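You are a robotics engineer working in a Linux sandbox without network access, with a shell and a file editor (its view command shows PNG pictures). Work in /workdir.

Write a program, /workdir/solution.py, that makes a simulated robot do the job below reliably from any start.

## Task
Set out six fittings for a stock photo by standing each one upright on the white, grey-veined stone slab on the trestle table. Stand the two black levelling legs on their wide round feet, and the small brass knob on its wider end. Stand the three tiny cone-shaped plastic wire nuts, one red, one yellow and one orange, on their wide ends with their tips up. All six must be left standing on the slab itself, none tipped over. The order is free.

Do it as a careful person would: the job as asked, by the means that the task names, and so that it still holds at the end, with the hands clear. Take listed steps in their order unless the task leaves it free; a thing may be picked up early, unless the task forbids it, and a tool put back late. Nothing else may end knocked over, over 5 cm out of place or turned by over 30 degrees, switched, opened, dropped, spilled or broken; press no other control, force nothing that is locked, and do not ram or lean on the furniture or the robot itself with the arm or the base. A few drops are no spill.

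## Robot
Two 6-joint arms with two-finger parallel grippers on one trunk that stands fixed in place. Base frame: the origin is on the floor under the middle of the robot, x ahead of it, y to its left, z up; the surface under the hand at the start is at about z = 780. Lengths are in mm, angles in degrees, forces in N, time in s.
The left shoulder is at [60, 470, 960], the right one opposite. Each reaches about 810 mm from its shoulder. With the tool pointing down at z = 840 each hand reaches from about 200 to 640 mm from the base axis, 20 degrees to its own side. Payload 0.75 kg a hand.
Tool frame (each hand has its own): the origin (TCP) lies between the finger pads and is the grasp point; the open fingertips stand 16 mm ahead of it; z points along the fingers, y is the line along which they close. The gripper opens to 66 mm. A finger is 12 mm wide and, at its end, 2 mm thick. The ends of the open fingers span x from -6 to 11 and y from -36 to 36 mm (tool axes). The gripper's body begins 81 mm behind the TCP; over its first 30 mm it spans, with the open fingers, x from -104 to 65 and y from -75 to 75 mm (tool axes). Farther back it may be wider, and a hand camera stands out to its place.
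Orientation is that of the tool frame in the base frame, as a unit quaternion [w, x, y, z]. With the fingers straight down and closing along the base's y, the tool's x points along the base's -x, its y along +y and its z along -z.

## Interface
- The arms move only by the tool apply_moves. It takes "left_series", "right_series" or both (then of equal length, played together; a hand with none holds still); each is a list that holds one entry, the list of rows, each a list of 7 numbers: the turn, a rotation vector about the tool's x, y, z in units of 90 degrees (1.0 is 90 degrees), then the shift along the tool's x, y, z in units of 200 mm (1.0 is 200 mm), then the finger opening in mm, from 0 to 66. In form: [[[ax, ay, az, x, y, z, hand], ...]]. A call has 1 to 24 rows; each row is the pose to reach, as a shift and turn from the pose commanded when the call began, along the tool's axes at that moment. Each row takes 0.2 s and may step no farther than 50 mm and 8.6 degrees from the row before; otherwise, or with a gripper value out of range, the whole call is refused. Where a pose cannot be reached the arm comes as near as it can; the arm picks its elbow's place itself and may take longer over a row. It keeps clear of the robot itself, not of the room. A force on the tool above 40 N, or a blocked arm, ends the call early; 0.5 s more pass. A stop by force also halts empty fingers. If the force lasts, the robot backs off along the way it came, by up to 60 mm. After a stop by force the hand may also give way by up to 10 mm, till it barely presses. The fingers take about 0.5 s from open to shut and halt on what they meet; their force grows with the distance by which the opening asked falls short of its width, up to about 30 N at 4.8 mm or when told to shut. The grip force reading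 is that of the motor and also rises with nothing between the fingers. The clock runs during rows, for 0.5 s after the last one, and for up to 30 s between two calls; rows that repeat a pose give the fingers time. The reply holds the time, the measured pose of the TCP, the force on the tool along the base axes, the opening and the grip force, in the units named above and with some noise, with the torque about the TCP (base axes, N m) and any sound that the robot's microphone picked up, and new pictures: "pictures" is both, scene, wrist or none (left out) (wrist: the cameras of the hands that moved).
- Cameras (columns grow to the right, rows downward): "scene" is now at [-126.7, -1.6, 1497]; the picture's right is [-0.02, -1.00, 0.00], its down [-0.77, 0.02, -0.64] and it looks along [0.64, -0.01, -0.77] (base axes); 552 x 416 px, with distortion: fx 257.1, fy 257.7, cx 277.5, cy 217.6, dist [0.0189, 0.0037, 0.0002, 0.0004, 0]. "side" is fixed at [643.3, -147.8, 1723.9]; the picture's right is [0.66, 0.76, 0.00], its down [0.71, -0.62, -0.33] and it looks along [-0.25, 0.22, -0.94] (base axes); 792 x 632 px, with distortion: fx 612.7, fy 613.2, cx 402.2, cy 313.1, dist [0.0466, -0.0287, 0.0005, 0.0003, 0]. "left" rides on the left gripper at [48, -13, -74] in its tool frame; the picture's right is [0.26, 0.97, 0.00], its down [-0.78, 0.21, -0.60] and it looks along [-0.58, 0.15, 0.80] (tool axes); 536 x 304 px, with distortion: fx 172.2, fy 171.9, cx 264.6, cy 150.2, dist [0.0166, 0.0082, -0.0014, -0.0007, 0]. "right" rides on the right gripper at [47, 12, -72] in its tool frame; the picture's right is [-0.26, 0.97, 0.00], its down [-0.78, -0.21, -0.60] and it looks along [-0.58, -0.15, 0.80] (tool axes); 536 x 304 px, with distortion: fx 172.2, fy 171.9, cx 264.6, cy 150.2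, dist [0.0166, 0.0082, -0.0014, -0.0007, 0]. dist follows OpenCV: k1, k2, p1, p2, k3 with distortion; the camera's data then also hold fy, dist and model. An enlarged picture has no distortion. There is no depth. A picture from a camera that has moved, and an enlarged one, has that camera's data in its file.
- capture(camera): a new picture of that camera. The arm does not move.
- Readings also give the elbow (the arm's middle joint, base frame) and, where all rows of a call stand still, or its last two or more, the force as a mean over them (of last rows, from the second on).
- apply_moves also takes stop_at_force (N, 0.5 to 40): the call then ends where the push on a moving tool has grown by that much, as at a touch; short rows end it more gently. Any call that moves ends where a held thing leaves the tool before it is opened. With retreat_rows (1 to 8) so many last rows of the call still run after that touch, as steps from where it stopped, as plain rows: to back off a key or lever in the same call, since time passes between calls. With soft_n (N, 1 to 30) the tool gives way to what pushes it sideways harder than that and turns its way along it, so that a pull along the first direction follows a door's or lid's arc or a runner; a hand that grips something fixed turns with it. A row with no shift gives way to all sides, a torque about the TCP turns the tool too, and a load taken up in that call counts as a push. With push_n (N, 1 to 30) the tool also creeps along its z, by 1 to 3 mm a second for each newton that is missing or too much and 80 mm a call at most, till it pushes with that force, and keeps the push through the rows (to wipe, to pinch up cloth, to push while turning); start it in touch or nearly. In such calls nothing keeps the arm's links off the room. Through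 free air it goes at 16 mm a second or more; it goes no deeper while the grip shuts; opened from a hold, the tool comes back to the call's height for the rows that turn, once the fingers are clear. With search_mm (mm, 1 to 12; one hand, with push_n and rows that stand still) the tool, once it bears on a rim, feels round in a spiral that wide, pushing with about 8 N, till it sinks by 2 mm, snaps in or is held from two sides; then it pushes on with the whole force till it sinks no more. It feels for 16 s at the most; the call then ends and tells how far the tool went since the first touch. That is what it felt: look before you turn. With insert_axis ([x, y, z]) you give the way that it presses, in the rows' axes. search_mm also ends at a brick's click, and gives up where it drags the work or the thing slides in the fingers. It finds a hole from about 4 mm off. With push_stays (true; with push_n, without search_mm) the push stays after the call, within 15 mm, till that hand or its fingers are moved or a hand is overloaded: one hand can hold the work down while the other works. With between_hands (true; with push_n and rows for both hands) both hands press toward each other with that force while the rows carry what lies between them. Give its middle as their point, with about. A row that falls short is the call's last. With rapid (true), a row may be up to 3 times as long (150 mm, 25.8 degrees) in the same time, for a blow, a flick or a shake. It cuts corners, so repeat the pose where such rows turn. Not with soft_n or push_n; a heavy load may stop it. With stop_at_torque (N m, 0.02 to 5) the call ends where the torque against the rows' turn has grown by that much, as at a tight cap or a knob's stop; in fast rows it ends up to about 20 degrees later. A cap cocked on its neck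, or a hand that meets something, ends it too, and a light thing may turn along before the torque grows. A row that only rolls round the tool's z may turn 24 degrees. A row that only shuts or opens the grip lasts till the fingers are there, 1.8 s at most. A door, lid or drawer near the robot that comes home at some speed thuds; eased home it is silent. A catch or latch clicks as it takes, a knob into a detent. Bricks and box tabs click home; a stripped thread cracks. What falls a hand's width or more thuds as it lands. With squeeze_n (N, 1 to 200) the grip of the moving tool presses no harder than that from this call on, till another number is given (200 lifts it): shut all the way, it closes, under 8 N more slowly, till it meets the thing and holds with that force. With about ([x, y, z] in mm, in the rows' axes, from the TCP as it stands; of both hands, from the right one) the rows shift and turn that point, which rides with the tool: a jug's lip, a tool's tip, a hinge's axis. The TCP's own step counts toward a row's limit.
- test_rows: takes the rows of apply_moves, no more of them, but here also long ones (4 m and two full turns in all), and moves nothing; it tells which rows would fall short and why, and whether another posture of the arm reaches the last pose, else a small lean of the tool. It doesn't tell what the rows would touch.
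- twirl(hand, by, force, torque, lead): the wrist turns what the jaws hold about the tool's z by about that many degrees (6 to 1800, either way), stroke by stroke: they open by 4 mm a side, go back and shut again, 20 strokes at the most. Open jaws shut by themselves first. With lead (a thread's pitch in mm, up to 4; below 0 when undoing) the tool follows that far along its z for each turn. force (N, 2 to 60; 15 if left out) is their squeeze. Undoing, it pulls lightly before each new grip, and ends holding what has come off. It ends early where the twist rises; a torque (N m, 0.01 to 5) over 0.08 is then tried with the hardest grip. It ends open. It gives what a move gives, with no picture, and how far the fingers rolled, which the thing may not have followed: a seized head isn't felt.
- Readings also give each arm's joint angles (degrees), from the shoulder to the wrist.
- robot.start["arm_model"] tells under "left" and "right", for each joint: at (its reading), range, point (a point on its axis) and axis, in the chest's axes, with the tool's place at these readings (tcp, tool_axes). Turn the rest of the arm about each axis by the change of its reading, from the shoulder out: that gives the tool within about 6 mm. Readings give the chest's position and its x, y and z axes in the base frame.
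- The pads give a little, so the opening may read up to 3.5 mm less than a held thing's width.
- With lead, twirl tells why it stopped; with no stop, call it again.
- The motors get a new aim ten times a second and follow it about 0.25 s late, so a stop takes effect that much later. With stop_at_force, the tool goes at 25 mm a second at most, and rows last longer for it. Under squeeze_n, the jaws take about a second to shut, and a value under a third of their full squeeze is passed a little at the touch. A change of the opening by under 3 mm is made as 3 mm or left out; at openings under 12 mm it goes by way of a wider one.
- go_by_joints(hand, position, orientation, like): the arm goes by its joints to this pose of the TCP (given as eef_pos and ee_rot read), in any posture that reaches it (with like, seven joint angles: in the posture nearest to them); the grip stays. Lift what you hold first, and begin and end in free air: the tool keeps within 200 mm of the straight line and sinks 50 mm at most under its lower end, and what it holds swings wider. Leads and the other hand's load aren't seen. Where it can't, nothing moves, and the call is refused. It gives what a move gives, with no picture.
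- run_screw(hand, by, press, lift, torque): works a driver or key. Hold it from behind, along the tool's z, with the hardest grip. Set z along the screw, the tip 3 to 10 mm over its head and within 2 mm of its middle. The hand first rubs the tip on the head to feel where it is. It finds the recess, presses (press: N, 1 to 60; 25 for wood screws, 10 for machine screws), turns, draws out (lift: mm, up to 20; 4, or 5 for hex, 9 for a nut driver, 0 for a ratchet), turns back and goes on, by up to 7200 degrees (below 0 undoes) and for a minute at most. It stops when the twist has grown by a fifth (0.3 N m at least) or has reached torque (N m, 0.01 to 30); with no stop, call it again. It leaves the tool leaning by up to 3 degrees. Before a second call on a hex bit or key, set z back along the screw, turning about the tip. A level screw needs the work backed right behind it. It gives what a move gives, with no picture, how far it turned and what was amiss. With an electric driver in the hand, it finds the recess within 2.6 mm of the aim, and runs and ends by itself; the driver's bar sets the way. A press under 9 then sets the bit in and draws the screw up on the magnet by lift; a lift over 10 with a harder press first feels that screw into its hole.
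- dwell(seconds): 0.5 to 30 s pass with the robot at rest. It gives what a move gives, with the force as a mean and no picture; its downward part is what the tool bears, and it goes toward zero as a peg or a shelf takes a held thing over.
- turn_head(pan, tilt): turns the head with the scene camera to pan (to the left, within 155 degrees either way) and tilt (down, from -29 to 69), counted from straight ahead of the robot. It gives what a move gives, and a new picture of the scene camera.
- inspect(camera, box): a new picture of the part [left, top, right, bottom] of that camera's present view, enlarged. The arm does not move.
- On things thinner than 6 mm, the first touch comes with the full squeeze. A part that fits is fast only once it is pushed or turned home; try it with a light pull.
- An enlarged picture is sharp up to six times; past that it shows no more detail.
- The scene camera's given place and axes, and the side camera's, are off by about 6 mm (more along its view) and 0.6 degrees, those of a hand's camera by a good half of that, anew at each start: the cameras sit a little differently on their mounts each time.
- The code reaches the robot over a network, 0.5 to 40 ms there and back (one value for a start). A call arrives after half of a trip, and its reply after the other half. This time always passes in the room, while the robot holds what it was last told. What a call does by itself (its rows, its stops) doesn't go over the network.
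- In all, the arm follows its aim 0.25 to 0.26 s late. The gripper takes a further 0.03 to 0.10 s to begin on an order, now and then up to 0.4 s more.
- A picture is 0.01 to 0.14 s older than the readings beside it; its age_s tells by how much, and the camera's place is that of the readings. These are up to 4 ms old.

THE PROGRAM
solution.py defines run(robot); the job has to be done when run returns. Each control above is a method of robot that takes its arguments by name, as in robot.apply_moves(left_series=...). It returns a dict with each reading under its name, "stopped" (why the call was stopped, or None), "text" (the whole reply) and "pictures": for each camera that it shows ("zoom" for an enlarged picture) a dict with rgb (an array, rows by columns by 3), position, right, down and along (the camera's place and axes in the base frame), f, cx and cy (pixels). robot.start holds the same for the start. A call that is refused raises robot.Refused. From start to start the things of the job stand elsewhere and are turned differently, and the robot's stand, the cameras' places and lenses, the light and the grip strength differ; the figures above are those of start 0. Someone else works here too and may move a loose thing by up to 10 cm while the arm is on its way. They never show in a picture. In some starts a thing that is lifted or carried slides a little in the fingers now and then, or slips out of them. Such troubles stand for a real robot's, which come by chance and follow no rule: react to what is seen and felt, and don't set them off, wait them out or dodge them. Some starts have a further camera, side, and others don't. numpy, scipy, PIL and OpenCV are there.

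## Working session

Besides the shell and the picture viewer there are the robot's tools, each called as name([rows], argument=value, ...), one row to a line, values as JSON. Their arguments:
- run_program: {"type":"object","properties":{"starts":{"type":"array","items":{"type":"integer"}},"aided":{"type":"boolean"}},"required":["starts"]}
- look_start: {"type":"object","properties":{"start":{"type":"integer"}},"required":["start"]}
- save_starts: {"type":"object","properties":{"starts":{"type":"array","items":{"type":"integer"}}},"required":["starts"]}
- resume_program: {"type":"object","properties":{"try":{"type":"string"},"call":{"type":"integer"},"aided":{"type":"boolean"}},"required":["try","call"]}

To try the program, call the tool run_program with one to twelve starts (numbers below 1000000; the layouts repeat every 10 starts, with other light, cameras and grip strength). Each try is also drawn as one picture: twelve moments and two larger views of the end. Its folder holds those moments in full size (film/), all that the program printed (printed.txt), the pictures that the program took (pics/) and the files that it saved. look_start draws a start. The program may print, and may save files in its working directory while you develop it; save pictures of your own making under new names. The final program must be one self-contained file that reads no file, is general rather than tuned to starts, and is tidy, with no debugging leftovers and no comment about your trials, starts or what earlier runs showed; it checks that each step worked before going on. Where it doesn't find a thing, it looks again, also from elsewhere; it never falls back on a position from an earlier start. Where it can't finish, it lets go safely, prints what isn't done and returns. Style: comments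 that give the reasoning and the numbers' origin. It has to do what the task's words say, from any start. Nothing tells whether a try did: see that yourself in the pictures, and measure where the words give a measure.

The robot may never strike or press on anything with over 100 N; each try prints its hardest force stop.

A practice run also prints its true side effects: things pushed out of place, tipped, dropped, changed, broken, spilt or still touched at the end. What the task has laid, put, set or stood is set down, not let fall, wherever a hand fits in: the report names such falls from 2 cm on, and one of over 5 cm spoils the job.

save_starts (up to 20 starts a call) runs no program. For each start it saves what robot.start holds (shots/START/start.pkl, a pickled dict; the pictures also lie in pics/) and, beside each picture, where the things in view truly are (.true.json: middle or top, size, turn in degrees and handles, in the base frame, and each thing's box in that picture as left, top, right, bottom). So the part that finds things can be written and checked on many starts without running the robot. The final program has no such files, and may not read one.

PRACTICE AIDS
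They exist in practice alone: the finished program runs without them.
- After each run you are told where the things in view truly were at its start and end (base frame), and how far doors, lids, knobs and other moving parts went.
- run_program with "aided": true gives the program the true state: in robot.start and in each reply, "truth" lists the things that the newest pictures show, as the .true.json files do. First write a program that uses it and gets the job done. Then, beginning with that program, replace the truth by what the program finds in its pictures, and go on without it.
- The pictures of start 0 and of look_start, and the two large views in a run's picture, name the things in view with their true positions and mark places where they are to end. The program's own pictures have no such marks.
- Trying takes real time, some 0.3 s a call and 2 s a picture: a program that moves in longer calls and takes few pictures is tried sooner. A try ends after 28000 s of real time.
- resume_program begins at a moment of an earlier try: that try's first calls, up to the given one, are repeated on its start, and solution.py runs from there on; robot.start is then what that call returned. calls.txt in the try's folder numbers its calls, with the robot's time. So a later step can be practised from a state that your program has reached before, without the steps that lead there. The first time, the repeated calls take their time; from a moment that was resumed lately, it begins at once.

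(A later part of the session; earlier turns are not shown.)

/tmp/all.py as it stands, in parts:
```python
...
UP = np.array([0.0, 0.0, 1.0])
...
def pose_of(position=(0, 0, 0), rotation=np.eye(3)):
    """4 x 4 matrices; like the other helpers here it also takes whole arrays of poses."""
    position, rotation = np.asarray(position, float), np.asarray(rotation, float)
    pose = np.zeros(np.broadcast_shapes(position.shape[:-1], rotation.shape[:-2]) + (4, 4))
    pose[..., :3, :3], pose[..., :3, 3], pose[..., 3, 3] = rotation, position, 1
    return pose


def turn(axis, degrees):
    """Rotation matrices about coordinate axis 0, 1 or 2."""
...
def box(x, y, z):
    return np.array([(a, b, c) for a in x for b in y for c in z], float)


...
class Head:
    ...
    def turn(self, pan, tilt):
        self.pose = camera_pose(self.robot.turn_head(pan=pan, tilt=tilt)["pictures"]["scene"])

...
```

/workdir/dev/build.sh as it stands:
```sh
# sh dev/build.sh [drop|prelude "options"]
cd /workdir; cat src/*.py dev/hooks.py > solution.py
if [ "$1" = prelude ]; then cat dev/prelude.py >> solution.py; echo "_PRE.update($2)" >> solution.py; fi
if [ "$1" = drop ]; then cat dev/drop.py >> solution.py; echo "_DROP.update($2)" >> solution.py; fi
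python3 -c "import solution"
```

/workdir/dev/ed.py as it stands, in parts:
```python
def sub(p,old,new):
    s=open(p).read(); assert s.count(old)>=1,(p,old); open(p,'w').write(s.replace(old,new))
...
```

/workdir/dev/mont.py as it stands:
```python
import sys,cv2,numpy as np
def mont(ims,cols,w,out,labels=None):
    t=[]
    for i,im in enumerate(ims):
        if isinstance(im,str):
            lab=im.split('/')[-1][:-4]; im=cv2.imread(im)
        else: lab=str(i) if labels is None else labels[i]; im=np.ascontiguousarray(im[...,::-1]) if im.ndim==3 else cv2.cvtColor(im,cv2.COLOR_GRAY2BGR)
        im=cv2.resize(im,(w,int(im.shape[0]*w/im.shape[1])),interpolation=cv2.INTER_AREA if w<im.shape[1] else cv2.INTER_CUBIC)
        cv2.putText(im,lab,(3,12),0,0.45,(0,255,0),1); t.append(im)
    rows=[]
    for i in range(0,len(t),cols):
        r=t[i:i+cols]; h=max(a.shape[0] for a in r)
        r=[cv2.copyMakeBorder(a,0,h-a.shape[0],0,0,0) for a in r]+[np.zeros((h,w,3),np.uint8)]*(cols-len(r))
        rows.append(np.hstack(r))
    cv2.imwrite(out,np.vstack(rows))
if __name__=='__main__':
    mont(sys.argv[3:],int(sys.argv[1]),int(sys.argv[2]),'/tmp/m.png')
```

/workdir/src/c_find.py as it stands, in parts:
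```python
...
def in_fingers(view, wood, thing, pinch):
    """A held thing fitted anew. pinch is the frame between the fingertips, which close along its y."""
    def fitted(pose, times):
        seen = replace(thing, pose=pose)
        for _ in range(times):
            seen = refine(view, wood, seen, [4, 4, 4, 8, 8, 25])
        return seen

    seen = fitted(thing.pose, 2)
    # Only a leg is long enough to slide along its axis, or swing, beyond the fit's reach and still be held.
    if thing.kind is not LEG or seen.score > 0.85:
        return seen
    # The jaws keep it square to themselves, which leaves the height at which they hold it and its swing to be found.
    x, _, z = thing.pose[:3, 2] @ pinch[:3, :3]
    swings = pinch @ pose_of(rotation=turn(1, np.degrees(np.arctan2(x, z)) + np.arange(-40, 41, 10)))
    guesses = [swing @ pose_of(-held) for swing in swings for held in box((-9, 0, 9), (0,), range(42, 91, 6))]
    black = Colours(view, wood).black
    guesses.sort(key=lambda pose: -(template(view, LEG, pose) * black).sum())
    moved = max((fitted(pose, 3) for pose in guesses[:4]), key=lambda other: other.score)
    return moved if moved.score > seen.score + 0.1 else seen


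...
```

```bash
cd /workdir && cat src/e_plan.py
```

```text
# ---------------------------------------------------------------- planning

CARRY_Z = SLAB_Z + 17    # a carried thing's underside: just clear of the slab, so that it cannot fall far
HIGH_Z = 945             # the TCP's height for long moves: the hand clears a leg that stands on the slab
LEANS = (8, 16, 24, 31, 38, 45)    # the farther the hand leans outward, the farther it reaches
# Beyond these leans the hand's bracket (backward) or its camera (forward) would come down to the ground.
LEAN_BACK, LEAN_FORWARD = -42, 52


def hand_balls(arm, opening):
    """(x, y, z, radius) of balls that enclose the hand, in the tool's frame; the fingertips come first."""
    finger = [(3, 2, 10, 7), (1, 6, -3, 11), (0, 11, -20, 15), (0, 17, -42, 19), (0, 18, -66, 22)]
    return np.array(
        [(x, side * (y + opening / 2), z, radius) for x, y, z, radius in finger for side in (1, -1)]
        + [(50, 13 * arm.sign, -78, 16), (47, 13 * arm.sign, -100, 19)]      # the camera on its stalk
        + [(0, y, -99, 28) for y in (-55, -28, 0, 28, 55)]                   # the fingers' rail
        + [(-48, 0, -108, 28), (-82, 0, -106, 28)]                           # the bracket opposite the camera
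        + [(0, 0, z, 46) for z in (-135, -175, -215)], float)


def placed_balls(pose, balls):
    return np.c_[carried(pose, balls[:, :3]), balls[:, 3]]


def backed(pose, distance):
    """The tool drawn back along its fingers."""
    return shifted(pose, -pose[..., :3, 2] * np.asarray(distance)[..., None])


def hovering(pose):
    return backed(pose, (HIGH_Z - pose[..., 2, 3]) / -pose[..., 2, 2])


def way_in(poses):
    """Poses along the straight way between each pose and the height for long moves (a new last axis)."""
    poses = poses[..., None, :, :]
    return shifted(poses, (hovering(poses) - poses)[..., :3, 3] * np.array([0, 0.12, 0.25, 0.45, 0.7, 1])[:, None])


def opening_for(kind):
    return kind.grip_width + 24


def grasp_pose(thing, axes):
    """The tool's pose, with these axes, that has the thing between the fingertips; end to end, by its middle."""
    endwise = abs(axes[..., :, 1] @ thing.pose[:3, 2]) > 0.7
    return pose_of(np.where(endwise[..., None], thing.middle, thing.grip_point) - axes @ PINCH, axes)


def depth_in(corners, points):
    """How far points lie inside a polygon, seen from above."""
    return np.array([cv2.pointPolygonTest(corners, (x, y), True) for x, y in points[:, :2]])


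def resting_on(spots, axes, kind, hold):
    """Tool poses with these axes at which the thing, held as hold, has just come down on the spots."""
    lowest = (axes[..., 2, :] @ carried(hold, kind.solid.points).T).min(-1)
    middle = axes @ carried(hold, kind.height / 2 * UP[None])[0]
    return pose_of(spots - middle * [1, 1, 0] - lowest[..., None] * UP, axes)


@dataclass
class Scene:
    slab: np.ndarray
    things: list
    clutter: np.ndarray    # balls round whatever else lies on the table
    bare: np.ndarray       # spots on the table with nothing near them
    table: np.ndarray      # the corners of an area that surely has the table under it
    eye: np.ndarray        # where the head camera is
    failed: tuple = ()     # grasps that have come to nothing

    def is_done(self, thing):
        """It stands with all of its wide end on the slab's top."""
        return thing.upright and inside_by(self.slab, thing.pose[:3, 3]) > thing.kind.radius + 2

    def todo(self):
        return [thing for thing in self.things if not self.is_done(thing)]

    def missing(self):
        return [name for name, (_, count, _) in WANTED.items() if sum(thing.name == name for thing in self.things) < count]

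    def in_line(self, thing, other):
        """The head camera shows both at one place."""
        ray = thing.middle - self.eye
        return np.linalg.norm(np.cross(other.middle - thing.middle, ray)) < 10 * np.linalg.norm(ray)

    def without(self, thing):
        return replace(self, things=[other for other in self.things if other is not thing])

    def lacks(self, thing):
        return thing.name in self.missing() and not any(self.in_line(thing, other) for other in self.things)

    def joined(self, things):
        """The scene with those of these things added that it still lacks."""
        scene = self
        for thing in things:
            if scene.lacks(thing):
                scene = replace(scene, things=scene.things + [thing])
        return scene

    def after(self, move):
        return replace(self, things=self.without(move.thing).things + [move.result])

    def obstacles(self, thing):
        return np.concatenate([placed_balls(other.pose, other.kind.balls) for other in self.things if other is not thing]
                              + [self.clutter, [(0, 0, 0, 0)]])

    def room(self, poses, balls, thing, low=0, on_slab=False):
        """The least gap between the balls, carried at each pose, and everything but the thing.

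        The first low balls may come down to the surface on which the thing rests. Heights are known
        better than places, so 7 mm less is enough over the table and the slab.
        """
        centres, radii = carried(poses, balls[:, :3]), balls[:, 3]
        flat, obstacles = centres.reshape(-1, 3), self.obstacles(thing)
        near = ((obstacles[:, :3] > flat.min(0) - 110) & (obstacles[:, :3] < flat.max(0) + 110)).all(1)
        gaps = (cdist(flat, obstacles[near, :3]) - obstacles[near, 3]).min(1, initial=999).reshape(centres.shape[:-1])
        to_slab = np.hypot(np.minimum(inside_by(self.slab, centres), 0), np.maximum(centres[..., 2] - SLAB_Z + 7, 0))
        to_table = centres[..., 2] - TABLE_Z + 7
        to_table[..., :low] = 999
        if on_slab:
            to_slab[..., :low] = 999
        return (np.minimum(gaps, np.minimum(to_slab, to_table)) - radii).min(-1)

    def spacing(self, spots, thing):
        """The gap between the thing, put on each spot, and the others as the head camera sees them."""
        def shadow(kind, places):
            away = (places - self.eye) * [1, 1, 0] * kind.height / (self.eye[2] - SLAB_Z - kind.height)
            return places[..., None, :2] + away[..., None, :2] * np.linspace(0, 1, 5)[:, None]

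        def radii(kind):
            return np.r_[kind.radius, np.full(4, min(kind.radius, 14))]

        gaps = np.full(len(spots), 999.0)
        for other in self.things:
            if other is not thing:
                apart = np.linalg.norm(shadow(thing.kind, spots)[:, :, None] - shadow(other.kind, other.middle), axis=-1)
                gaps = np.minimum(gaps, (apart - radii(thing.kind)[:, None] - radii(other.kind)).min((1, 2)))
        return gaps

    def slab_spots(self, kind):
        """Spots about 15 mm apart on which the thing stays at least 11 mm inside the slab's edges."""
        along, across = (np.linspace(-half, half, int(half / 7.5) + 1) for half in SLAB_HALF - kind.radius - 11)
        return carried(self.slab, box(along, across, (0,)))


@dataclass
class Move:
    thing: Thing
    arm: Arm
    grasp: np.ndarray    # the tool's pose as it takes the thing,
    way: list            # those through which it carries it,
    place: np.ndarray    # and that at which it lets go
    spot: np.ndarray
    cost: float

    @property
    def result(self):
        return Thing(self.thing.name, self.place @ np.linalg.inv(self.grasp) @ self.thing.pose).settled()


def strain(arm, poses):
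    """A cost for postures near the arm's bounds, above all a stretched elbow; infinite out of reach."""
    joints = arm.joints_at(poses)
    slack = np.minimum(joints - JOINT_LOW, JOINT_HIGH - joints).min(-1)
    cost = 2.5 * ramp(joints[..., 2], 55, 35) + ramp(slack, 12, 0) + (joints[..., 3] / 70) ** 2
    return np.where(slack >= 0, cost, np.inf)


def grasps(scene, arm, thing, headings, lean, margin):
    """The tool poses with these headings and lean at which the arm can take the thing, with their costs, best first."""
    poses = grasp_pose(thing, pointing(headings, lean))
    costs = strain(arm, way_in(poses)).max(-1)
    if thing.kind is NUT and thing.upright:
        # Up to a slant of 30 degrees the wings pass the fingertips, and from 50 to 60 they sit on their faces.
        # Caught by a corner or by their tips they twist the nut out, the more so the more the fingers lean.
        slant = abs(wrapped(headings - heading_of(thing.pose[:3, 0]), 180))
        risk = np.interp(slant, [8, 30, 38, 45, 50, 62, 78], [0, 1.2, 5, 5, 2.5, 2.5, 7]) * (2 if lean > 35 else 1)
        costs += risk * (1 if thing.close else 0.3)    # the head camera shows the wings only roughly
    if not thing.upright and not thing.upside_down:
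        costs += abs(wrapped(headings - heading_of(thing.pose[:3, 2]), 90)) / 15
    for failed in scene.failed:
        if np.linalg.norm(failed[:3, 3] - thing.grip_point) < 30:
            costs += 2 * ramp(np.linalg.norm(poses[:, :3, :3] - failed[:3, :3], axis=(1, 2)), 0.7, 0)
    poses, costs = poses[np.isfinite(costs)], costs[np.isfinite(costs)]
    if len(poses):
        room = scene.room(way_in(poses), hand_balls(arm, opening_for(thing.kind)), thing, 4, thing.ground == SLAB_Z).min(-1)
        poses, costs = poses[room > margin], (costs + 2 * ramp(room, 25, 5))[room > margin]
    return [(costs[k], poses[k]) for k in np.argsort(costs)]


def handlings(arm, thing, stand):
    """Ways to handle a thing: (headings and lean for taking it, lean for putting it down, cost).

    To stand a fallen thing up, the hand takes it across its axis and then leans over by as much as it
    is tilted. It may be let go 20 degrees short of upright, from where it rights itself.
    If it is only to be moved to a better place, a small one may also be taken by its ends. No lean
    is enough for half a turn, so the knob, when upside down, is first laid on its side (113 degrees).
    """
    if thing.upright:
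        headings = heading_of(thing.middle - arm.shoulder) + np.arange(-90, 91, 10)
        return [(headings, lean, lean, 1.5 * (lean / 45) ** 2) for lean in LEANS]
    if thing.upside_down:
        return [] if stand else [(np.arange(0, 360, 10), lean, lean - np.sign(lean) * 67, 0) for lean in (-36, -22, 31, 45)]
    along = heading_of(thing.pose[None, :3, 2])
    if not stand:
        return [(along + side + np.arange(-24, 25, 8), lean, lean, 0) for lean in LEANS
                for side in range(0, 360, 180 if thing.kind is LEG else 90)]
    ways = []
    for lean in (LEAN_BACK, -36, -28, -16, -8, *LEANS, LEAN_FORWARD):
        for side, tilt in ((0, thing.tilt), (180, -thing.tilt)):
            put = np.clip(lean + tilt, LEAN_BACK, LEAN_FORWARD)
            if abs(lean + tilt - put) <= 20:
                ways.append((along + side, lean, put, abs(lean + tilt - put) / 8))
    return ways


def carrying_way(scene, arm, thing, grasp, place, spot, margin):
    """Poses that lift the thing, carry it clear of everything and end over its place; or None."""
    hold = np.linalg.inv(grasp) @ thing.pose
    balls = np.r_[placed_balls(hold, thing.kind.balls), hand_balls(arm, thing.kind.grip_width)]
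    low = len(thing.kind.balls) + 4
    end = shifted(place, (CARRY_Z - spot[2]) * UP)
    # It is carried level, so a lying thing is lifted to where it has room to swing upright.
    start = shifted(grasp, max(CARRY_Z - thing.ground, (end - grasp)[2, 3]) * UP)
    span = (end - start)[:3, 3]
    aside = np.cross(UP, span) / (np.linalg.norm(span) + 1e-6)
    stations = blend(start, end, [0.5, 0.25, 0.75])
    detours = [[shifted(station, aside * offset)] for offset in (40, -40, 80, -80, 130, -130) for station in stations]
    for detour in [[]] + detours:
        if detour and depth_in(scene.table, (detour[0] @ hold)[None, :3, 3]) < -20:
            continue
        way = [start] + detour + [end]
        poses = np.concatenate([between(a, b, 12, 6) for a, b in zip([grasp] + way, way + [place])])
        if arm.slack(poses).min() > -1:
            # It may start nearer to a neighbour than the margin, as long as that gap then grows.
            room = scene.room(poses, balls, thing, low, True)
            if (room > np.minimum(margin, np.maximum.accumulate(room) - 1)).all():
                return way
    return None


def best_move(scene, arms, thing, spots, margin, liking=0.0, stand=True, veers=(0, -20, 20, -45, 45)):
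    """The cheapest way to put the thing on one of the spots, or None.

    liking, a further cost for each spot, only steers the choice. veers are the directions tried for
    the fingers at the spot, counted from straight away from the shoulder.
    """
    kind, gaps = thing.kind, scene.spacing(spots, thing)
    spot_costs = (1.5 * ramp(gaps, 45, 15) + 2 * ramp(abs(inside_by(scene.slab, spots)) - kind.radius, 30, 10)
                  + np.linalg.norm(spots - thing.middle, axis=1) / 400 + np.where(gaps > margin, 0, np.inf))
    liking, options = np.broadcast_to(liking, len(spots)), []
    for arm in arms:
        for headings, lean, put, cost in handlings(arm, thing, stand):
            picks = grasps(scene, arm, thing, headings, lean, margin)
            if not picks:
                continue
            hold = np.linalg.inv(picks[0][1]) @ thing.pose
            headings = heading_of(spots - arm.shoulder) + np.array(veers)[:, None] + (180 if put < 0 else 0)
            places = resting_on(spots, pointing(headings, put), kind, hold)
            costs = cost + picks[0][0] + strain(arm, places) + spot_costs
            options += [(costs[h, s] + liking[s], costs[h, s], arm, picks, places[h, s], spots[s])
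                        for h, s in zip(*np.nonzero(np.isfinite(costs)))]
    options.sort(key=lambda option: option[0])
    tries = 0
    for _, cost, arm, picks, place, spot in options[:1500]:
        balls = hand_balls(arm, opening_for(kind))
        if scene.room(way_in(place), balls, thing, 4, spot[2] == SLAB_Z).min() < margin or arm.slack(way_in(place)).min() < 0:
            continue
        pick_cost, grasp = picks[tries // 2 % len(picks)]
        way = carrying_way(scene, arm, thing, grasp, place, spot, margin)
        if way is not None:
            return Move(thing, arm, grasp, way, place, spot, cost + pick_cost - picks[0][0] + 0.5 * (len(way) - 2))
        tries += 1
        if tries > 12:
            break
    return None


def staging_move(scene, arms, helpers, thing, random, margin):
    """A move to a bare spot on the table, from where one of the helpers can stand the thing on the slab."""
    if not any(grasps(scene, arm, thing, *way[:2], margin)
               for arm in arms for stand in (False, True) for way in handlings(arm, thing, stand)):
        return None
    found = []
    for spot in random.permutation(scene.bare)[:150]:
        move = best_move(scene, arms, thing, spot[None], margin, stand=random.random() < 0.3, veers=[random.uniform(-100, 100)])
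        if move is not None:
            later = scene.after(move)
            last = best_move(later, helpers, later.things[-1], scene.slab_spots(thing.kind), margin + 2)
            if last is not None:
                found.append((move.cost + last.cost, move))
        if len(found) == 6:
            break
    return min(found, key=lambda pair: pair[0], default=(0, None))[1]


def trial_plan(scene, arms, wishes, margin):
    """Move the things one by one in the wished order, each near its wished spot; put off what is blocked."""
    moves, wishes = [], list(wishes)
    while True:
        for wish in wishes:
            thing, aim, pull = wish
            spots = scene.slab_spots(thing.kind)
            move = best_move(scene, arms, thing, spots, margin, pull * np.linalg.norm(spots - aim, axis=1))
            if move is not None:
                moves.append(move)
                scene = scene.after(move)
                wishes = [other for other in wishes if other is not wish]
                break
        else:
            return moves


def plan(scene, arms, earlier, random, margin):
    """The best of several trial plans. What is placed first must not bar the way for the rest."""
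    todo = scene.todo()
    # The first trial follows the earlier plan, as far as that is still good for the things as they are now.
    kept = [(thing, move.spot, 0.05) for move in earlier for thing in todo
            if thing.name == move.thing.name and np.linalg.norm(thing.middle - move.thing.middle) < 20]
    plans = []
    for trial in range(20):
        wishes = kept if trial == 0 else []
        # Legs are in the way of everything else, so they mostly go first.
        rest = sorted((thing for thing in todo if all(thing is not wish[0] for wish in wishes)),
                      key=lambda thing: random.random() - 0.6 * (thing.kind is LEG))
        wishes = wishes + [(thing, random.choice(scene.slab_spots(thing.kind)), random.uniform(0, 0.015)) for thing in rest]
        plans.append(trial_plan(scene, arms, wishes, margin))
        if sum(len(moves) == len(todo) for moves in plans) >= (4 if len(kept) == len(todo) else 12):
            break
    return min(plans, key=lambda moves: sum(move.cost - 100 for move in moves))
```

```bash
cd /workdir && cat src/f_job.py
```

```text
# ---------------------------------------------------------------- the survey

class Head:
    def __init__(self, robot):
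        self.robot, self.camera = robot, Camera(robot, "scene")
        self.pose, self.wood, self.levelled = None, None, False
        self.supports = []    # places known to have the table under them

    def turn(self, pan, tilt):
        self.pose = camera_pose(self.robot.turn_head(pan=pan, tilt=tilt)["pictures"]["scene"])

    def survey(self):
        # At a focal length of 1000 px a millimetre takes about a pixel, which shows a wire nut's shape.
        view = self.camera.mosaic(self.pose, WORK_AREA, 1000)
        self.wood = wood_colour(view, WORK_AREA)
        colours = Colours(view, self.wood)
        spread = [15, 15, 0.1, 0.01, 0.01, 3] if self.levelled else [15, 15, 15, 0.6, 0.6, 3]
        seen, share = fit_slab(view, colours, search_slab(view, colours), spread)
        if share < 0.7:
            raise Setback("the slab does not show")
        slab = pose_of(np.r_[seen[:2, 3], SLAB_Z], turn(2, heading_of(seen[:3, 0])))
        if not self.levelled:
            # The slab is level and of a known size, which takes most of the error out of the camera's pose.
            true = slab @ np.linalg.inv(seen) @ view.pose
            self.camera.mount, view.pose, self.levelled = np.linalg.inv(view.pose) @ true, true, True
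        things = [replace(thing, surveyed=thing.middle) for thing in sight(view, self.wood, slab, WORK_AREA.mean(0), 625)]
        return Scene(slab, things, *self.rest_of_table(view, colours, slab, things), view.pose[:3, 3])

    def rest_of_table(self, view, colours, slab, things):
        """Balls round the dark tools on the table, the bare spots, and the area known to be table."""
        self.supports += [thing.middle for thing in things] + list(carried(slab, SLAB.points))
        table = cv2.convexHull(np.array(self.supports, np.float32)[:, :2].copy())
        known = np.any([SLAB.mask(view, slab)] + [thing.kind.solid.mask(view, thing.pose) for thing in things], axis=0)
        known = view.sample(grown(known, 20).astype(np.float32), WORK_AREA) > 0    # with their shadows, 20 mm wide
        wood = view.sample(colours.wood, WORK_AREA) > 0.5
        dark = view.sample(cv2.erode(view.rgb[..., 0], np.ones((3, 3))), WORK_AREA, 255) < 0.45 * self.wood[0]
        depth = depth_in(table, WORK_AREA)
        clutter = WORK_AREA[dark & ~known & (depth > -150) & (WORK_AREA[:, 0] > table[:, 0, 0].min() - 15)]
        taken = WORK_AREA[~wood & ~known]
        bare = (depth > 0) & (inside_by(slab, WORK_AREA) < -50) & (cdist(WORK_AREA, taken).min(1, initial=999) > 50)
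        # Nothing that lies on this table is over 60 mm high near the fittings.
        return np.c_[clutter + 38 * UP, np.full(len(clutter), 22)], WORK_AREA[bare], table


# ---------------------------------------------------------------- moving one thing

def close_view(arm, thing, rim=25):
    return arm.look(thing.middle, 1.1 * thing.kind.height + 2 * rim)


def anchored(arm, thing):
    """Learn from a thing that both the head and this hand have seen; gives it in the corrected frame."""
    if thing.surveyed is None:
        return thing
    in_tool = carried(np.linalg.inv(arm.pose), thing.middle[None])
    arm.learn(thing.middle[None], thing.surveyed[None], 1.5 if thing.upright else 3)
    return replace(thing, pose=shifted(thing.pose, carried(arm.pose, in_tool)[0] - thing.middle))


def find_again(arm, scene, thing):
    """The thing as the hand camera sees it, near where it should be."""
    view = close_view(arm, thing, 40)

    def astray(other):
        apart = np.linalg.norm(view.project(other.middle) - view.project(thing.middle)) / view.scale(thing.middle)
        return apart + 15 * (other.name != thing.name)

    seen = min(sight(view, arm.wood, scene.slab, thing.middle, thing.kind.height / 2 + 50, thing), key=astray, default=None)
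    # The arm's own error is up to 15 mm here; twice that means that the thing has gone elsewhere.
    if seen is None or astray(seen) > 30:
        raise Setback(f"the {thing.name} is not where it was")
    seen = with_wings(view, arm.wood, seen)
    return anchored(arm, replace(seen, close=True, surveyed=thing.surveyed if seen.is_like(thing) else None))


def follow(arm, thing):
    """The thing's pose brought up to date from nearer by."""
    seen = refine(close_view(arm, thing), arm.wood, thing, [4, 4, 3, 1, 1, 10])
    if seen.score < 0.3:
        raise Setback(f"the {thing.name} is no longer before the fingers")
    return seen


def take(arm, thing, axes):
    """Go in along the fingers, correcting the aim by the hand camera, and grip. Gives the thing as last seen."""
    arm.glide(backed(grasp_pose(thing, axes), 50))
    thing, beyond = anchored(arm, follow(arm, thing)), np.zeros(3)
    # Friction makes tiny corrections overshoot, but a whole approach ends alike each time. So one that
    # misses is made again, aimed that much beyond the goal.
    for attempt in range(4):
        arm.glide(shifted(backed(grasp_pose(thing, axes), 16), beyond), step=5)
        thing = follow(arm, thing)
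        goal = grasp_pose(thing, axes)
        arm.glide(shifted(goal, beyond), step=5)
        beyond += 0.8 * np.clip((goal - arm.pose)[:3, 3], -3, 3)
        thing = follow(arm, thing) if attempt else anchored(arm, follow(arm, thing))
        # Along the jaws a miss matters least: they push the thing to their middle.
        miss = np.linalg.norm((grasp_pose(thing, axes) - arm.pose)[:3, 3] @ axes * [1, 0.7, 1])
        if miss < 1.5 + 0.5 * attempt:
            break
    else:
        raise Setback(f"the fingers do not get round the {thing.name}")
    arm.set_fingers(0, rows=6, squeeze_n=thing.kind.squeeze)
    if not arm.holding:
        raise Setback(f"the fingers missed the {thing.name}")
    return thing


class Load:
    """A thing between the fingers. It may slide there, so the hand camera keeps looking at it."""

    def __init__(self, arm, thing):
        self.arm, self.name, self.kind = arm, thing.name, thing.kind
        self.hold = np.linalg.inv(arm.pose) @ thing.pose    # its pose in the tool's frame
        self.passed = []

    def at(self, pose):
        return Thing(self.name, pose @ self.hold)

    def check(self):
        """The thing as it is held now."""
        if not self.arm.holding:
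            raise Setback(f"the {self.name} has slipped out of the fingers")
        pose = self.arm.pose
        thing = in_fingers(close_view(self.arm, self.at(pose)), self.arm.wood, self.at(pose), pose @ pose_of(PINCH))
        self.hold = np.linalg.inv(pose) @ thing.pose
        return thing

    def raised(self, pose):
        """The pose, raised by as much as the thing has slid down: it must not catch on the slab's edge."""
        return shifted(pose, max(CARRY_Z - self.at(pose).bottom, 0) * UP)

    def carry(self, way):
        """Go straight up, then through the way's poses."""
        # A small thing drops out before it has slid down to the slab's height, but a leg has to be watched.
        stretch = 40 if self.kind is LEG else np.inf
        self.arm.glide(self.raised(shifted(self.arm.pose, (way[0] - self.arm.pose)[2, 3] * UP)), step=6)
        self.passed = way[:1]
        for start, end in zip(way, way[1:]):
            for pose in between(start, end, stretch, np.inf):
                self.check()
                self.arm.glide(self.raised(self.arm.pose), self.raised(pose))
                self.passed = [pose] + self.passed
        return self.check()

    def set_down(self, spot, axes):
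        """Lower the thing till the spot bears it, and give it as it then rests."""
        self.arm.glide(shifted(resting_on(spot, axes, self.kind, self.hold), 9 * UP), step=4)
        borne, thing = self.arm.touch_down(22), self.check()
        if not borne or abs(thing.bottom - spot[2]) > 9:
            raise Setback(f"the {self.name} does not come to rest where it should")
        return thing


def at_slab_edge(arm, thing):
    """Wood shows on a ring 4 mm round the thing's wide end. Stone is at least 0.2 less warm, even in shadow."""
    view = close_view(arm, thing)
    ring = thing.pose[:3, 3] + (thing.kind.radius + 4) * turn(2, np.arange(0, 360, 5))[:, :, 0]
    covered = view.hidden | grown(thing.kind.solid.mask(view, thing.pose), 2 * view.scale(thing.middle))
    colours = Colours(view, arm.wood)
    wooden = (colours.warmth > -0.12) & (np.maximum(colours.dark, colours.vivid) < 0.5) & ~covered
    return view.sample(wooden.astype(np.float32), ring).mean() > 0.1


def let_go(arm, opening):
    # The fingers first only ease off, so that the thing settles between them.
    arm.set_fingers(min(arm.width + 5, OPEN))
    arm.set_fingers(min(opening, OPEN))
    arm.glide(backed(arm.pose, 40), step=5, bend=True)


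def transfer(move, thing):
    """Take the thing to the move's spot; if that fails with the thing still in hand, put it back."""
    arm, name = move.arm, thing.name
    thing = take(arm, thing, move.grasp[:3, :3])
    load, origin = Load(arm, thing), np.r_[thing.middle[:2], thing.ground]
    try:
        if not load.carry(move.way).settled().upright and move.result.upright:
            raise Setback(f"the {name} hangs too far askew to stand")
        thing = load.set_down(move.spot, move.place[:3, :3])
        if move.spot[2] == SLAB_Z and at_slab_edge(arm, thing):
            raise Setback(f"the {name} would stand on the slab's edge")
    except Setback:
        if arm.holding and load.passed:
            load.carry(load.passed)
            load.set_down(origin, move.grasp[:3, :3])
        raise
    let_go(arm, opening_for(thing.kind))
    arm.glide(hovering(arm.pose), bend=True)
    return thing.settled()


def withdraw(arm):
    """Put down whatever is still in the hand, draw back along the fingers and park."""
    if arm.holding:
        arm.touch_down(90)
        let_go(arm, arm.width + 24)
    if arm.pose[2, 3] < HIGH_Z - 15:
        arm.glide(hovering(arm.pose), bend=True)
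    if abs(arm.joints - PARKED).max() > 5:
        arm.swing(PARKED)


# ---------------------------------------------------------------- the job

class Job:
    def __init__(self, robot):
        self.head, self.arms = Head(robot), [Arm(robot, "left"), Arm(robot, "right")]
        self.scene, self.moves = None, []
        self.random = np.random.default_rng(1)

    def park(self, but=None):
        for arm in self.arms:
            if arm is not but:
                withdraw(arm)

    def survey(self):
        """Survey the table. What a hand camera has seen stays valid while the head sees something there."""
        self.park()
        try:
            seen = self.head.survey()
        except Setback:
            self.head.turn(self.random.uniform(-15, 15), self.random.uniform(42, 54))    # for another view next time
            raise
        earlier = self.scene or seen
        kept = [thing.confirmed_by(other) for thing in earlier.things for other in seen.things
                if thing.close and seen.in_line(thing, other)]
        unseen = [replace(thing, close=False, surveyed=None) for thing in earlier.things]
        self.scene = replace(seen, things=[], failed=earlier.failed).joined(kept + seen.things + unseen)

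    def look_again(self, arm, thing):
        """Put what the hand camera sees in the thing's place in the scene."""
        self.scene = self.scene.without(thing)
        seen = find_again(arm, self.scene, thing)
        self.scene = self.scene.joined([seen])
        return seen

    def face(self, point, aside):
        """Bring the nearer hand's camera to look at a point, from about aside degrees off the straight way."""
        arm = min(self.arms, key=lambda arm: np.linalg.norm(arm.shoulder - point))
        self.park(but=arm)
        arm.face(point, 170, aside + self.random.uniform(-12, 12))
        return arm

    def make_sure(self, thing):
        """Look at a thing from two sides: from one, a lying thing may look upright, or the floor like a thing."""
        try:
            thing = self.look_again(self.face(thing.middle, -22), thing)
            self.look_again(self.face(thing.middle, 22), thing)
        except Setback as setback:
            print(setback)

    def look_round(self):
        """Look by hand at whatever the head and a hand have not both seen alike, and search for what is missing."""
        for thing in [thing for thing in self.scene.things if not thing.close or thing.surveyed is None]:
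            self.make_sure(thing)
        points = np.mgrid[350:801:150, -525:526:150, TABLE_Z:TABLE_Z + 1].reshape(3, -1).T
        for point in sorted(points, key=lambda point: -depth_in(self.scene.table, point[None])[0]):
            if self.scene.missing():
                arm = self.face(point, 0)
                for thing in sight(arm.look(point, 190), arm.wood, self.scene.slab, point, 130):
                    if self.scene.lacks(thing):
                        self.make_sure(thing)
        self.park()

    def next_move(self):
        """The next move and the margin (mm) that it keeps from everything else; None if there is none."""
        for margin in (12, 8, 4):
            self.moves = plan(self.scene, self.arms, self.moves, self.random, margin)
            # What cannot go straight to the slab is seen to first, while there is still room for it.
            for thing in self.scene.todo():
                if all(move.thing is not thing for move in self.moves):
                    move = staging_move(self.scene, self.arms, self.arms, thing, self.random, margin)
                    if move is not None:
                        return move, margin
            if self.moves:
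                return self.moves.pop(0), margin
        return None

    def hover(self, move, thing):
        move.arm.swing(move.arm.joints_at(hovering(move.grasp)))
        move.arm.set_fingers(opening_for(thing.kind))
        return self.look_again(move.arm, thing)

    def revised(self, move, thing, margin):
        """Only the hand camera shows how a nut's wings stand or just how a thing lies, so the move is chosen anew."""
        scene, arms = self.scene, [move.arm]
        move = (best_move(scene, arms, thing, move.spot[None], margin)
                or best_move(scene, arms, thing, scene.slab_spots(thing.kind), margin)
                or staging_move(scene, arms, self.arms, thing, self.random, margin))
        if move is None:
            raise Setback(f"the {thing.name} is not as the head camera showed it")
        return move

    def carry_out(self, move, margin):
        arm = move.arm
        try:
            thing = self.hover(move, move.thing)
            if self.scene.is_done(thing):
                return
            planned, move = move, self.revised(move, thing, margin - 3)
            if np.linalg.norm((move.grasp - planned.grasp)[:3, :3]) > 0.05:
                thing = self.hover(move, thing)
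            self.scene = self.scene.without(thing)
            self.look_again(arm, transfer(move, thing))
            arm.failures = 0
        except Setback:
            self.scene = replace(self.scene, failed=self.scene.failed + (move.grasp,))
            arm.failures += 1
            arm.aligned = arm.failures < 3    # the fault may lie with what it has learned
            raise

    def step(self):
        """Do the next thing that is to be done; False when there is none."""
        self.survey()
        for arm in self.arms:
            if not arm.aligned:
                arm.align(self.scene.slab, self.random.uniform(-15, 15))
                return True
        choice = self.next_move()
        if choice is None:
            self.look_round()
            choice = self.next_move()
        if choice is not None:
            self.carry_out(*choice)
        return choice is not None

    def undone(self):
        if self.scene is None:
            return ["slab not found"]
        return ([f"{name} not found" for name in self.scene.missing()]
                + [f"{thing.name} not standing on the slab" for thing in self.scene.todo()])


def run(robot):
    job = Job(robot)
    for arm in job.arms:
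        arm.find_camera()
    job.head.turn(0, 48)
    idle = 0
    for _ in range(30):    # nine rounds are enough when nothing goes wrong
        try:
            if not job.step():
                idle += 1
                if idle == 2 or not job.undone():
                    break
        except Exception as setback:    # whatever it was, the next round begins by letting go and surveying
            print(setback)
    for arm in job.arms:
        try:
            withdraw(arm)
        except Setback as setback:
            print(setback)
    print("Not done: " + "; ".join(job.undone()) if job.undone() else "All six fittings stand on the slab.")
```

```bash
cd /workdir && cat dev/ed.py | head -30 && head -20 dev/lib.py && PYTHONPATH=dev python3 - <<'E'
from ed import *
sub(c,'''    swings = pinch @ pose_of(rotation=turn(1, np.degrees(np.arctan2(x, z)) + np.arange(-40, 41, 10)))
    guesses = [swing @ pose_of(-held) for swing in swings for held in box((-9, 0, 9), (0,), range(42, 91, 6))]
''','''    swings = pinch @ pose_of(rotation=turn(1, np.degrees(np.arctan2(x, z)) + np.arange(-40, 41, 8)))
    guesses = [swing @ pose_of(-held * UP) for swing in swings for held in range(40, 91, 5)]
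''')
E
cd dev && OMP_NUM_THREADS=1 timeout 570 python3 t_slide.py 018 019 020 021 024 028
```

```text
def sub(p,old,new):
    s=open(p).read(); assert s.count(old)>=1,(p,old); open(p,'w').write(s.replace(old,new))
def block(p,a,b,new):
    s=open(p).read(); i=s.index(a); j=s.index(b,i) if b else len(s); open(p,'w').write(s[:i]+new+s[j:])
a,b,c,d,e,f=['/workdir/src/'+n+'.py' for n in 'a_geom b_view c_find d_arm e_plan f_job'.split()]
import sys,glob,pickle,time,numpy as np,cv2
sys.path.insert(0,'/workdir/dev')
from mont import mont
from truth import truth
np.set_printoptions(precision=2,suppress=True,linewidth=200)
import types
S=types.ModuleType('S'); sys.modules['S']=S
exec(compile(''.join(open(f).read() for f in sorted(glob.glob('/workdir/src/*.py'))),'/tmp/all.py','exec'),S.__dict__)
open('/tmp/all.py','w').write(''.join(open(f).read() for f in sorted(glob.glob('/workdir/src/*.py'))))
globals().update({k:v for k,v in S.__dict__.items() if not k.startswith('__')})
def draw(view,solid,pose,im=None,col=(0,255,255)):
    im=np.clip(view.rgb,0,255).astype(np.uint8) if im is None else im
    for p in view.project(carried(pose,solid.outline(view,pose)[0])): cv2.circle(im,tuple(int(round(c)) for c in p),0,col,-1)
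    return im
021_start122 109 truth False old 0.50 new 0.95 dz -30 dtilt 2 tilt 2 0.5s
021_start122 111 truth False old 0.43 new 0.94 dz -28 dtilt -2 tilt 2 0.0s
021_start122 113 truth False old 0.26 new 0.97 dz -18 dtilt 44 tilt 50 0.4s
021_start122 128 truth False old -0.09 new 0.98 dz -5 dtilt 68 tilt 72 0.9s
021_start122 131 truth False old 0.07 new 0.87 dz -3 dtilt 69 tilt 74 0.1s
021_start122 148 truth False old -0.09 new 0.92 dz 1 dtilt 75 tilt 81 0.1s
021_start125 131 truth False old 0.39 new 0.85 dz -13 dtilt -1 tilt 1 0.4s
021_start125 133 truth False old 0.17 new 0.97 dz -8 dtilt 31 tilt 33 0.4s
021_start125 139 truth False old 0.22 new 0.95 dz -7 dtilt 32 tilt 34 0.0s
021_start125 141 truth False old 0.18 new 0.75 dz -7 dtilt 31 tilt 35 0.5s
021_start125 147 truth False old 0.22 new 0.73 dz -7 dtilt 29 tilt 35 0.5s
028_start100 59 truth True old 0.85 new 0.84 dz 12 dtilt 6 tilt 20 0.4s
028_start104 59 truth True old 0.44 new 0.47 dz 18 dtilt 2 tilt 13 0.7s
028_start104 61 truth True old 0.81 new 0.32 dz 16 dtilt -10 tilt 12 0.4s
028_start104 63 truth True old 0.88 new 0.66 dz -6 dtilt 19 tilt 50 0.3s
028_start104 65 truth True old 0.90 new 0.87 dz 10 dtilt 39 tilt 78 0.8s
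028_start104 67 truth True old 0.90 new 0.86 dz 9 dtilt 37 tilt 77 0.1s
028_start104 69 truth True old 0.91 new 0.88 dz 9 dtilt 36 tilt 76 0.1s
028_start104 71 truth True old 0.92 new 0.91 dz 8 dtilt 34 tilt 75 0.1s
028_start104 73 truth True old 0.92 new 0.91 dz 7 dtilt 32 tilt 73 0.1s
028_start104 75 truth True old 0.93 new 0.92 dz 6 dtilt 31 tilt 72 0.1s
028_start104 77 truth True old 0.93 new 0.91 dz 5 dtilt 30 tilt 71 0.1s
028_start104 79 truth True old 0.88 new 0.82 dz 5 dtilt 28 tilt 69 0.9s
028_start104 86 truth True old 0.92 new 0.89 dz 3 dtilt 24 tilt 66 0.1s
362 [0.32 0.63 0.73 0.78 0.93] time 0.15663431033245107
```

View /tmp/m.png

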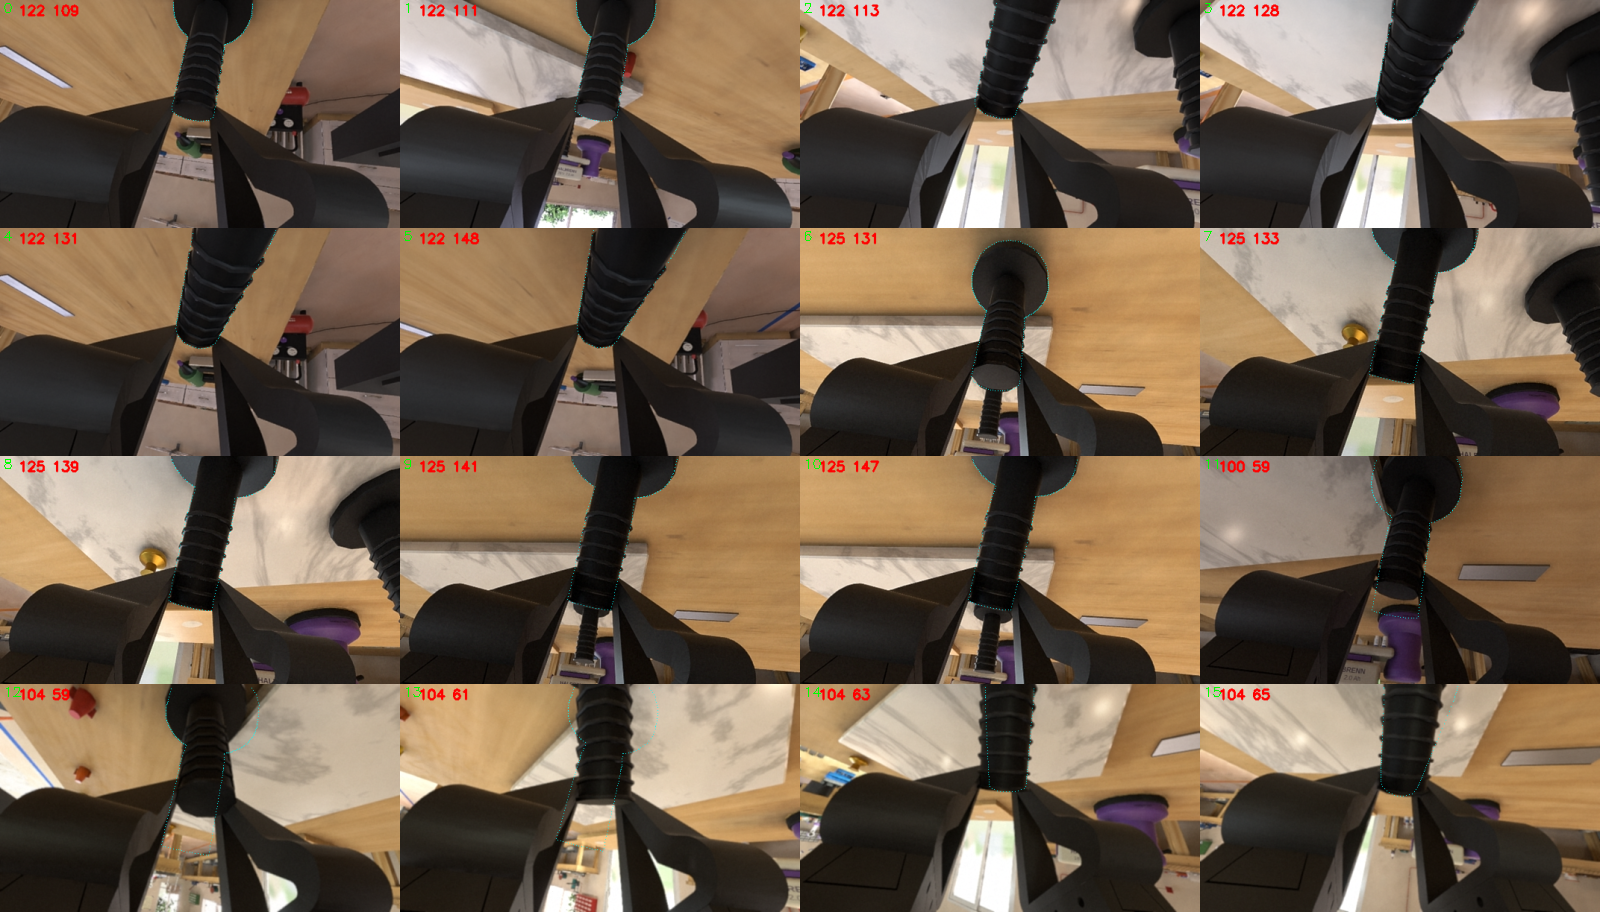

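```bash
cd /workdir && rm -rf /tmp/src_029 && cp -r src /tmp/src_029 && sh dev/build.sh && tail -5 solution.py && grep -c slide solution.py
```

```text
_run=run
def run(robot):
    try: _run(_Robot(robot))
    finally:
        open('log.txt','w').write('\n'.join(_TXT)+'\n'); pickle.dump(_LOG,open('log.pkl','wb'))
2
```

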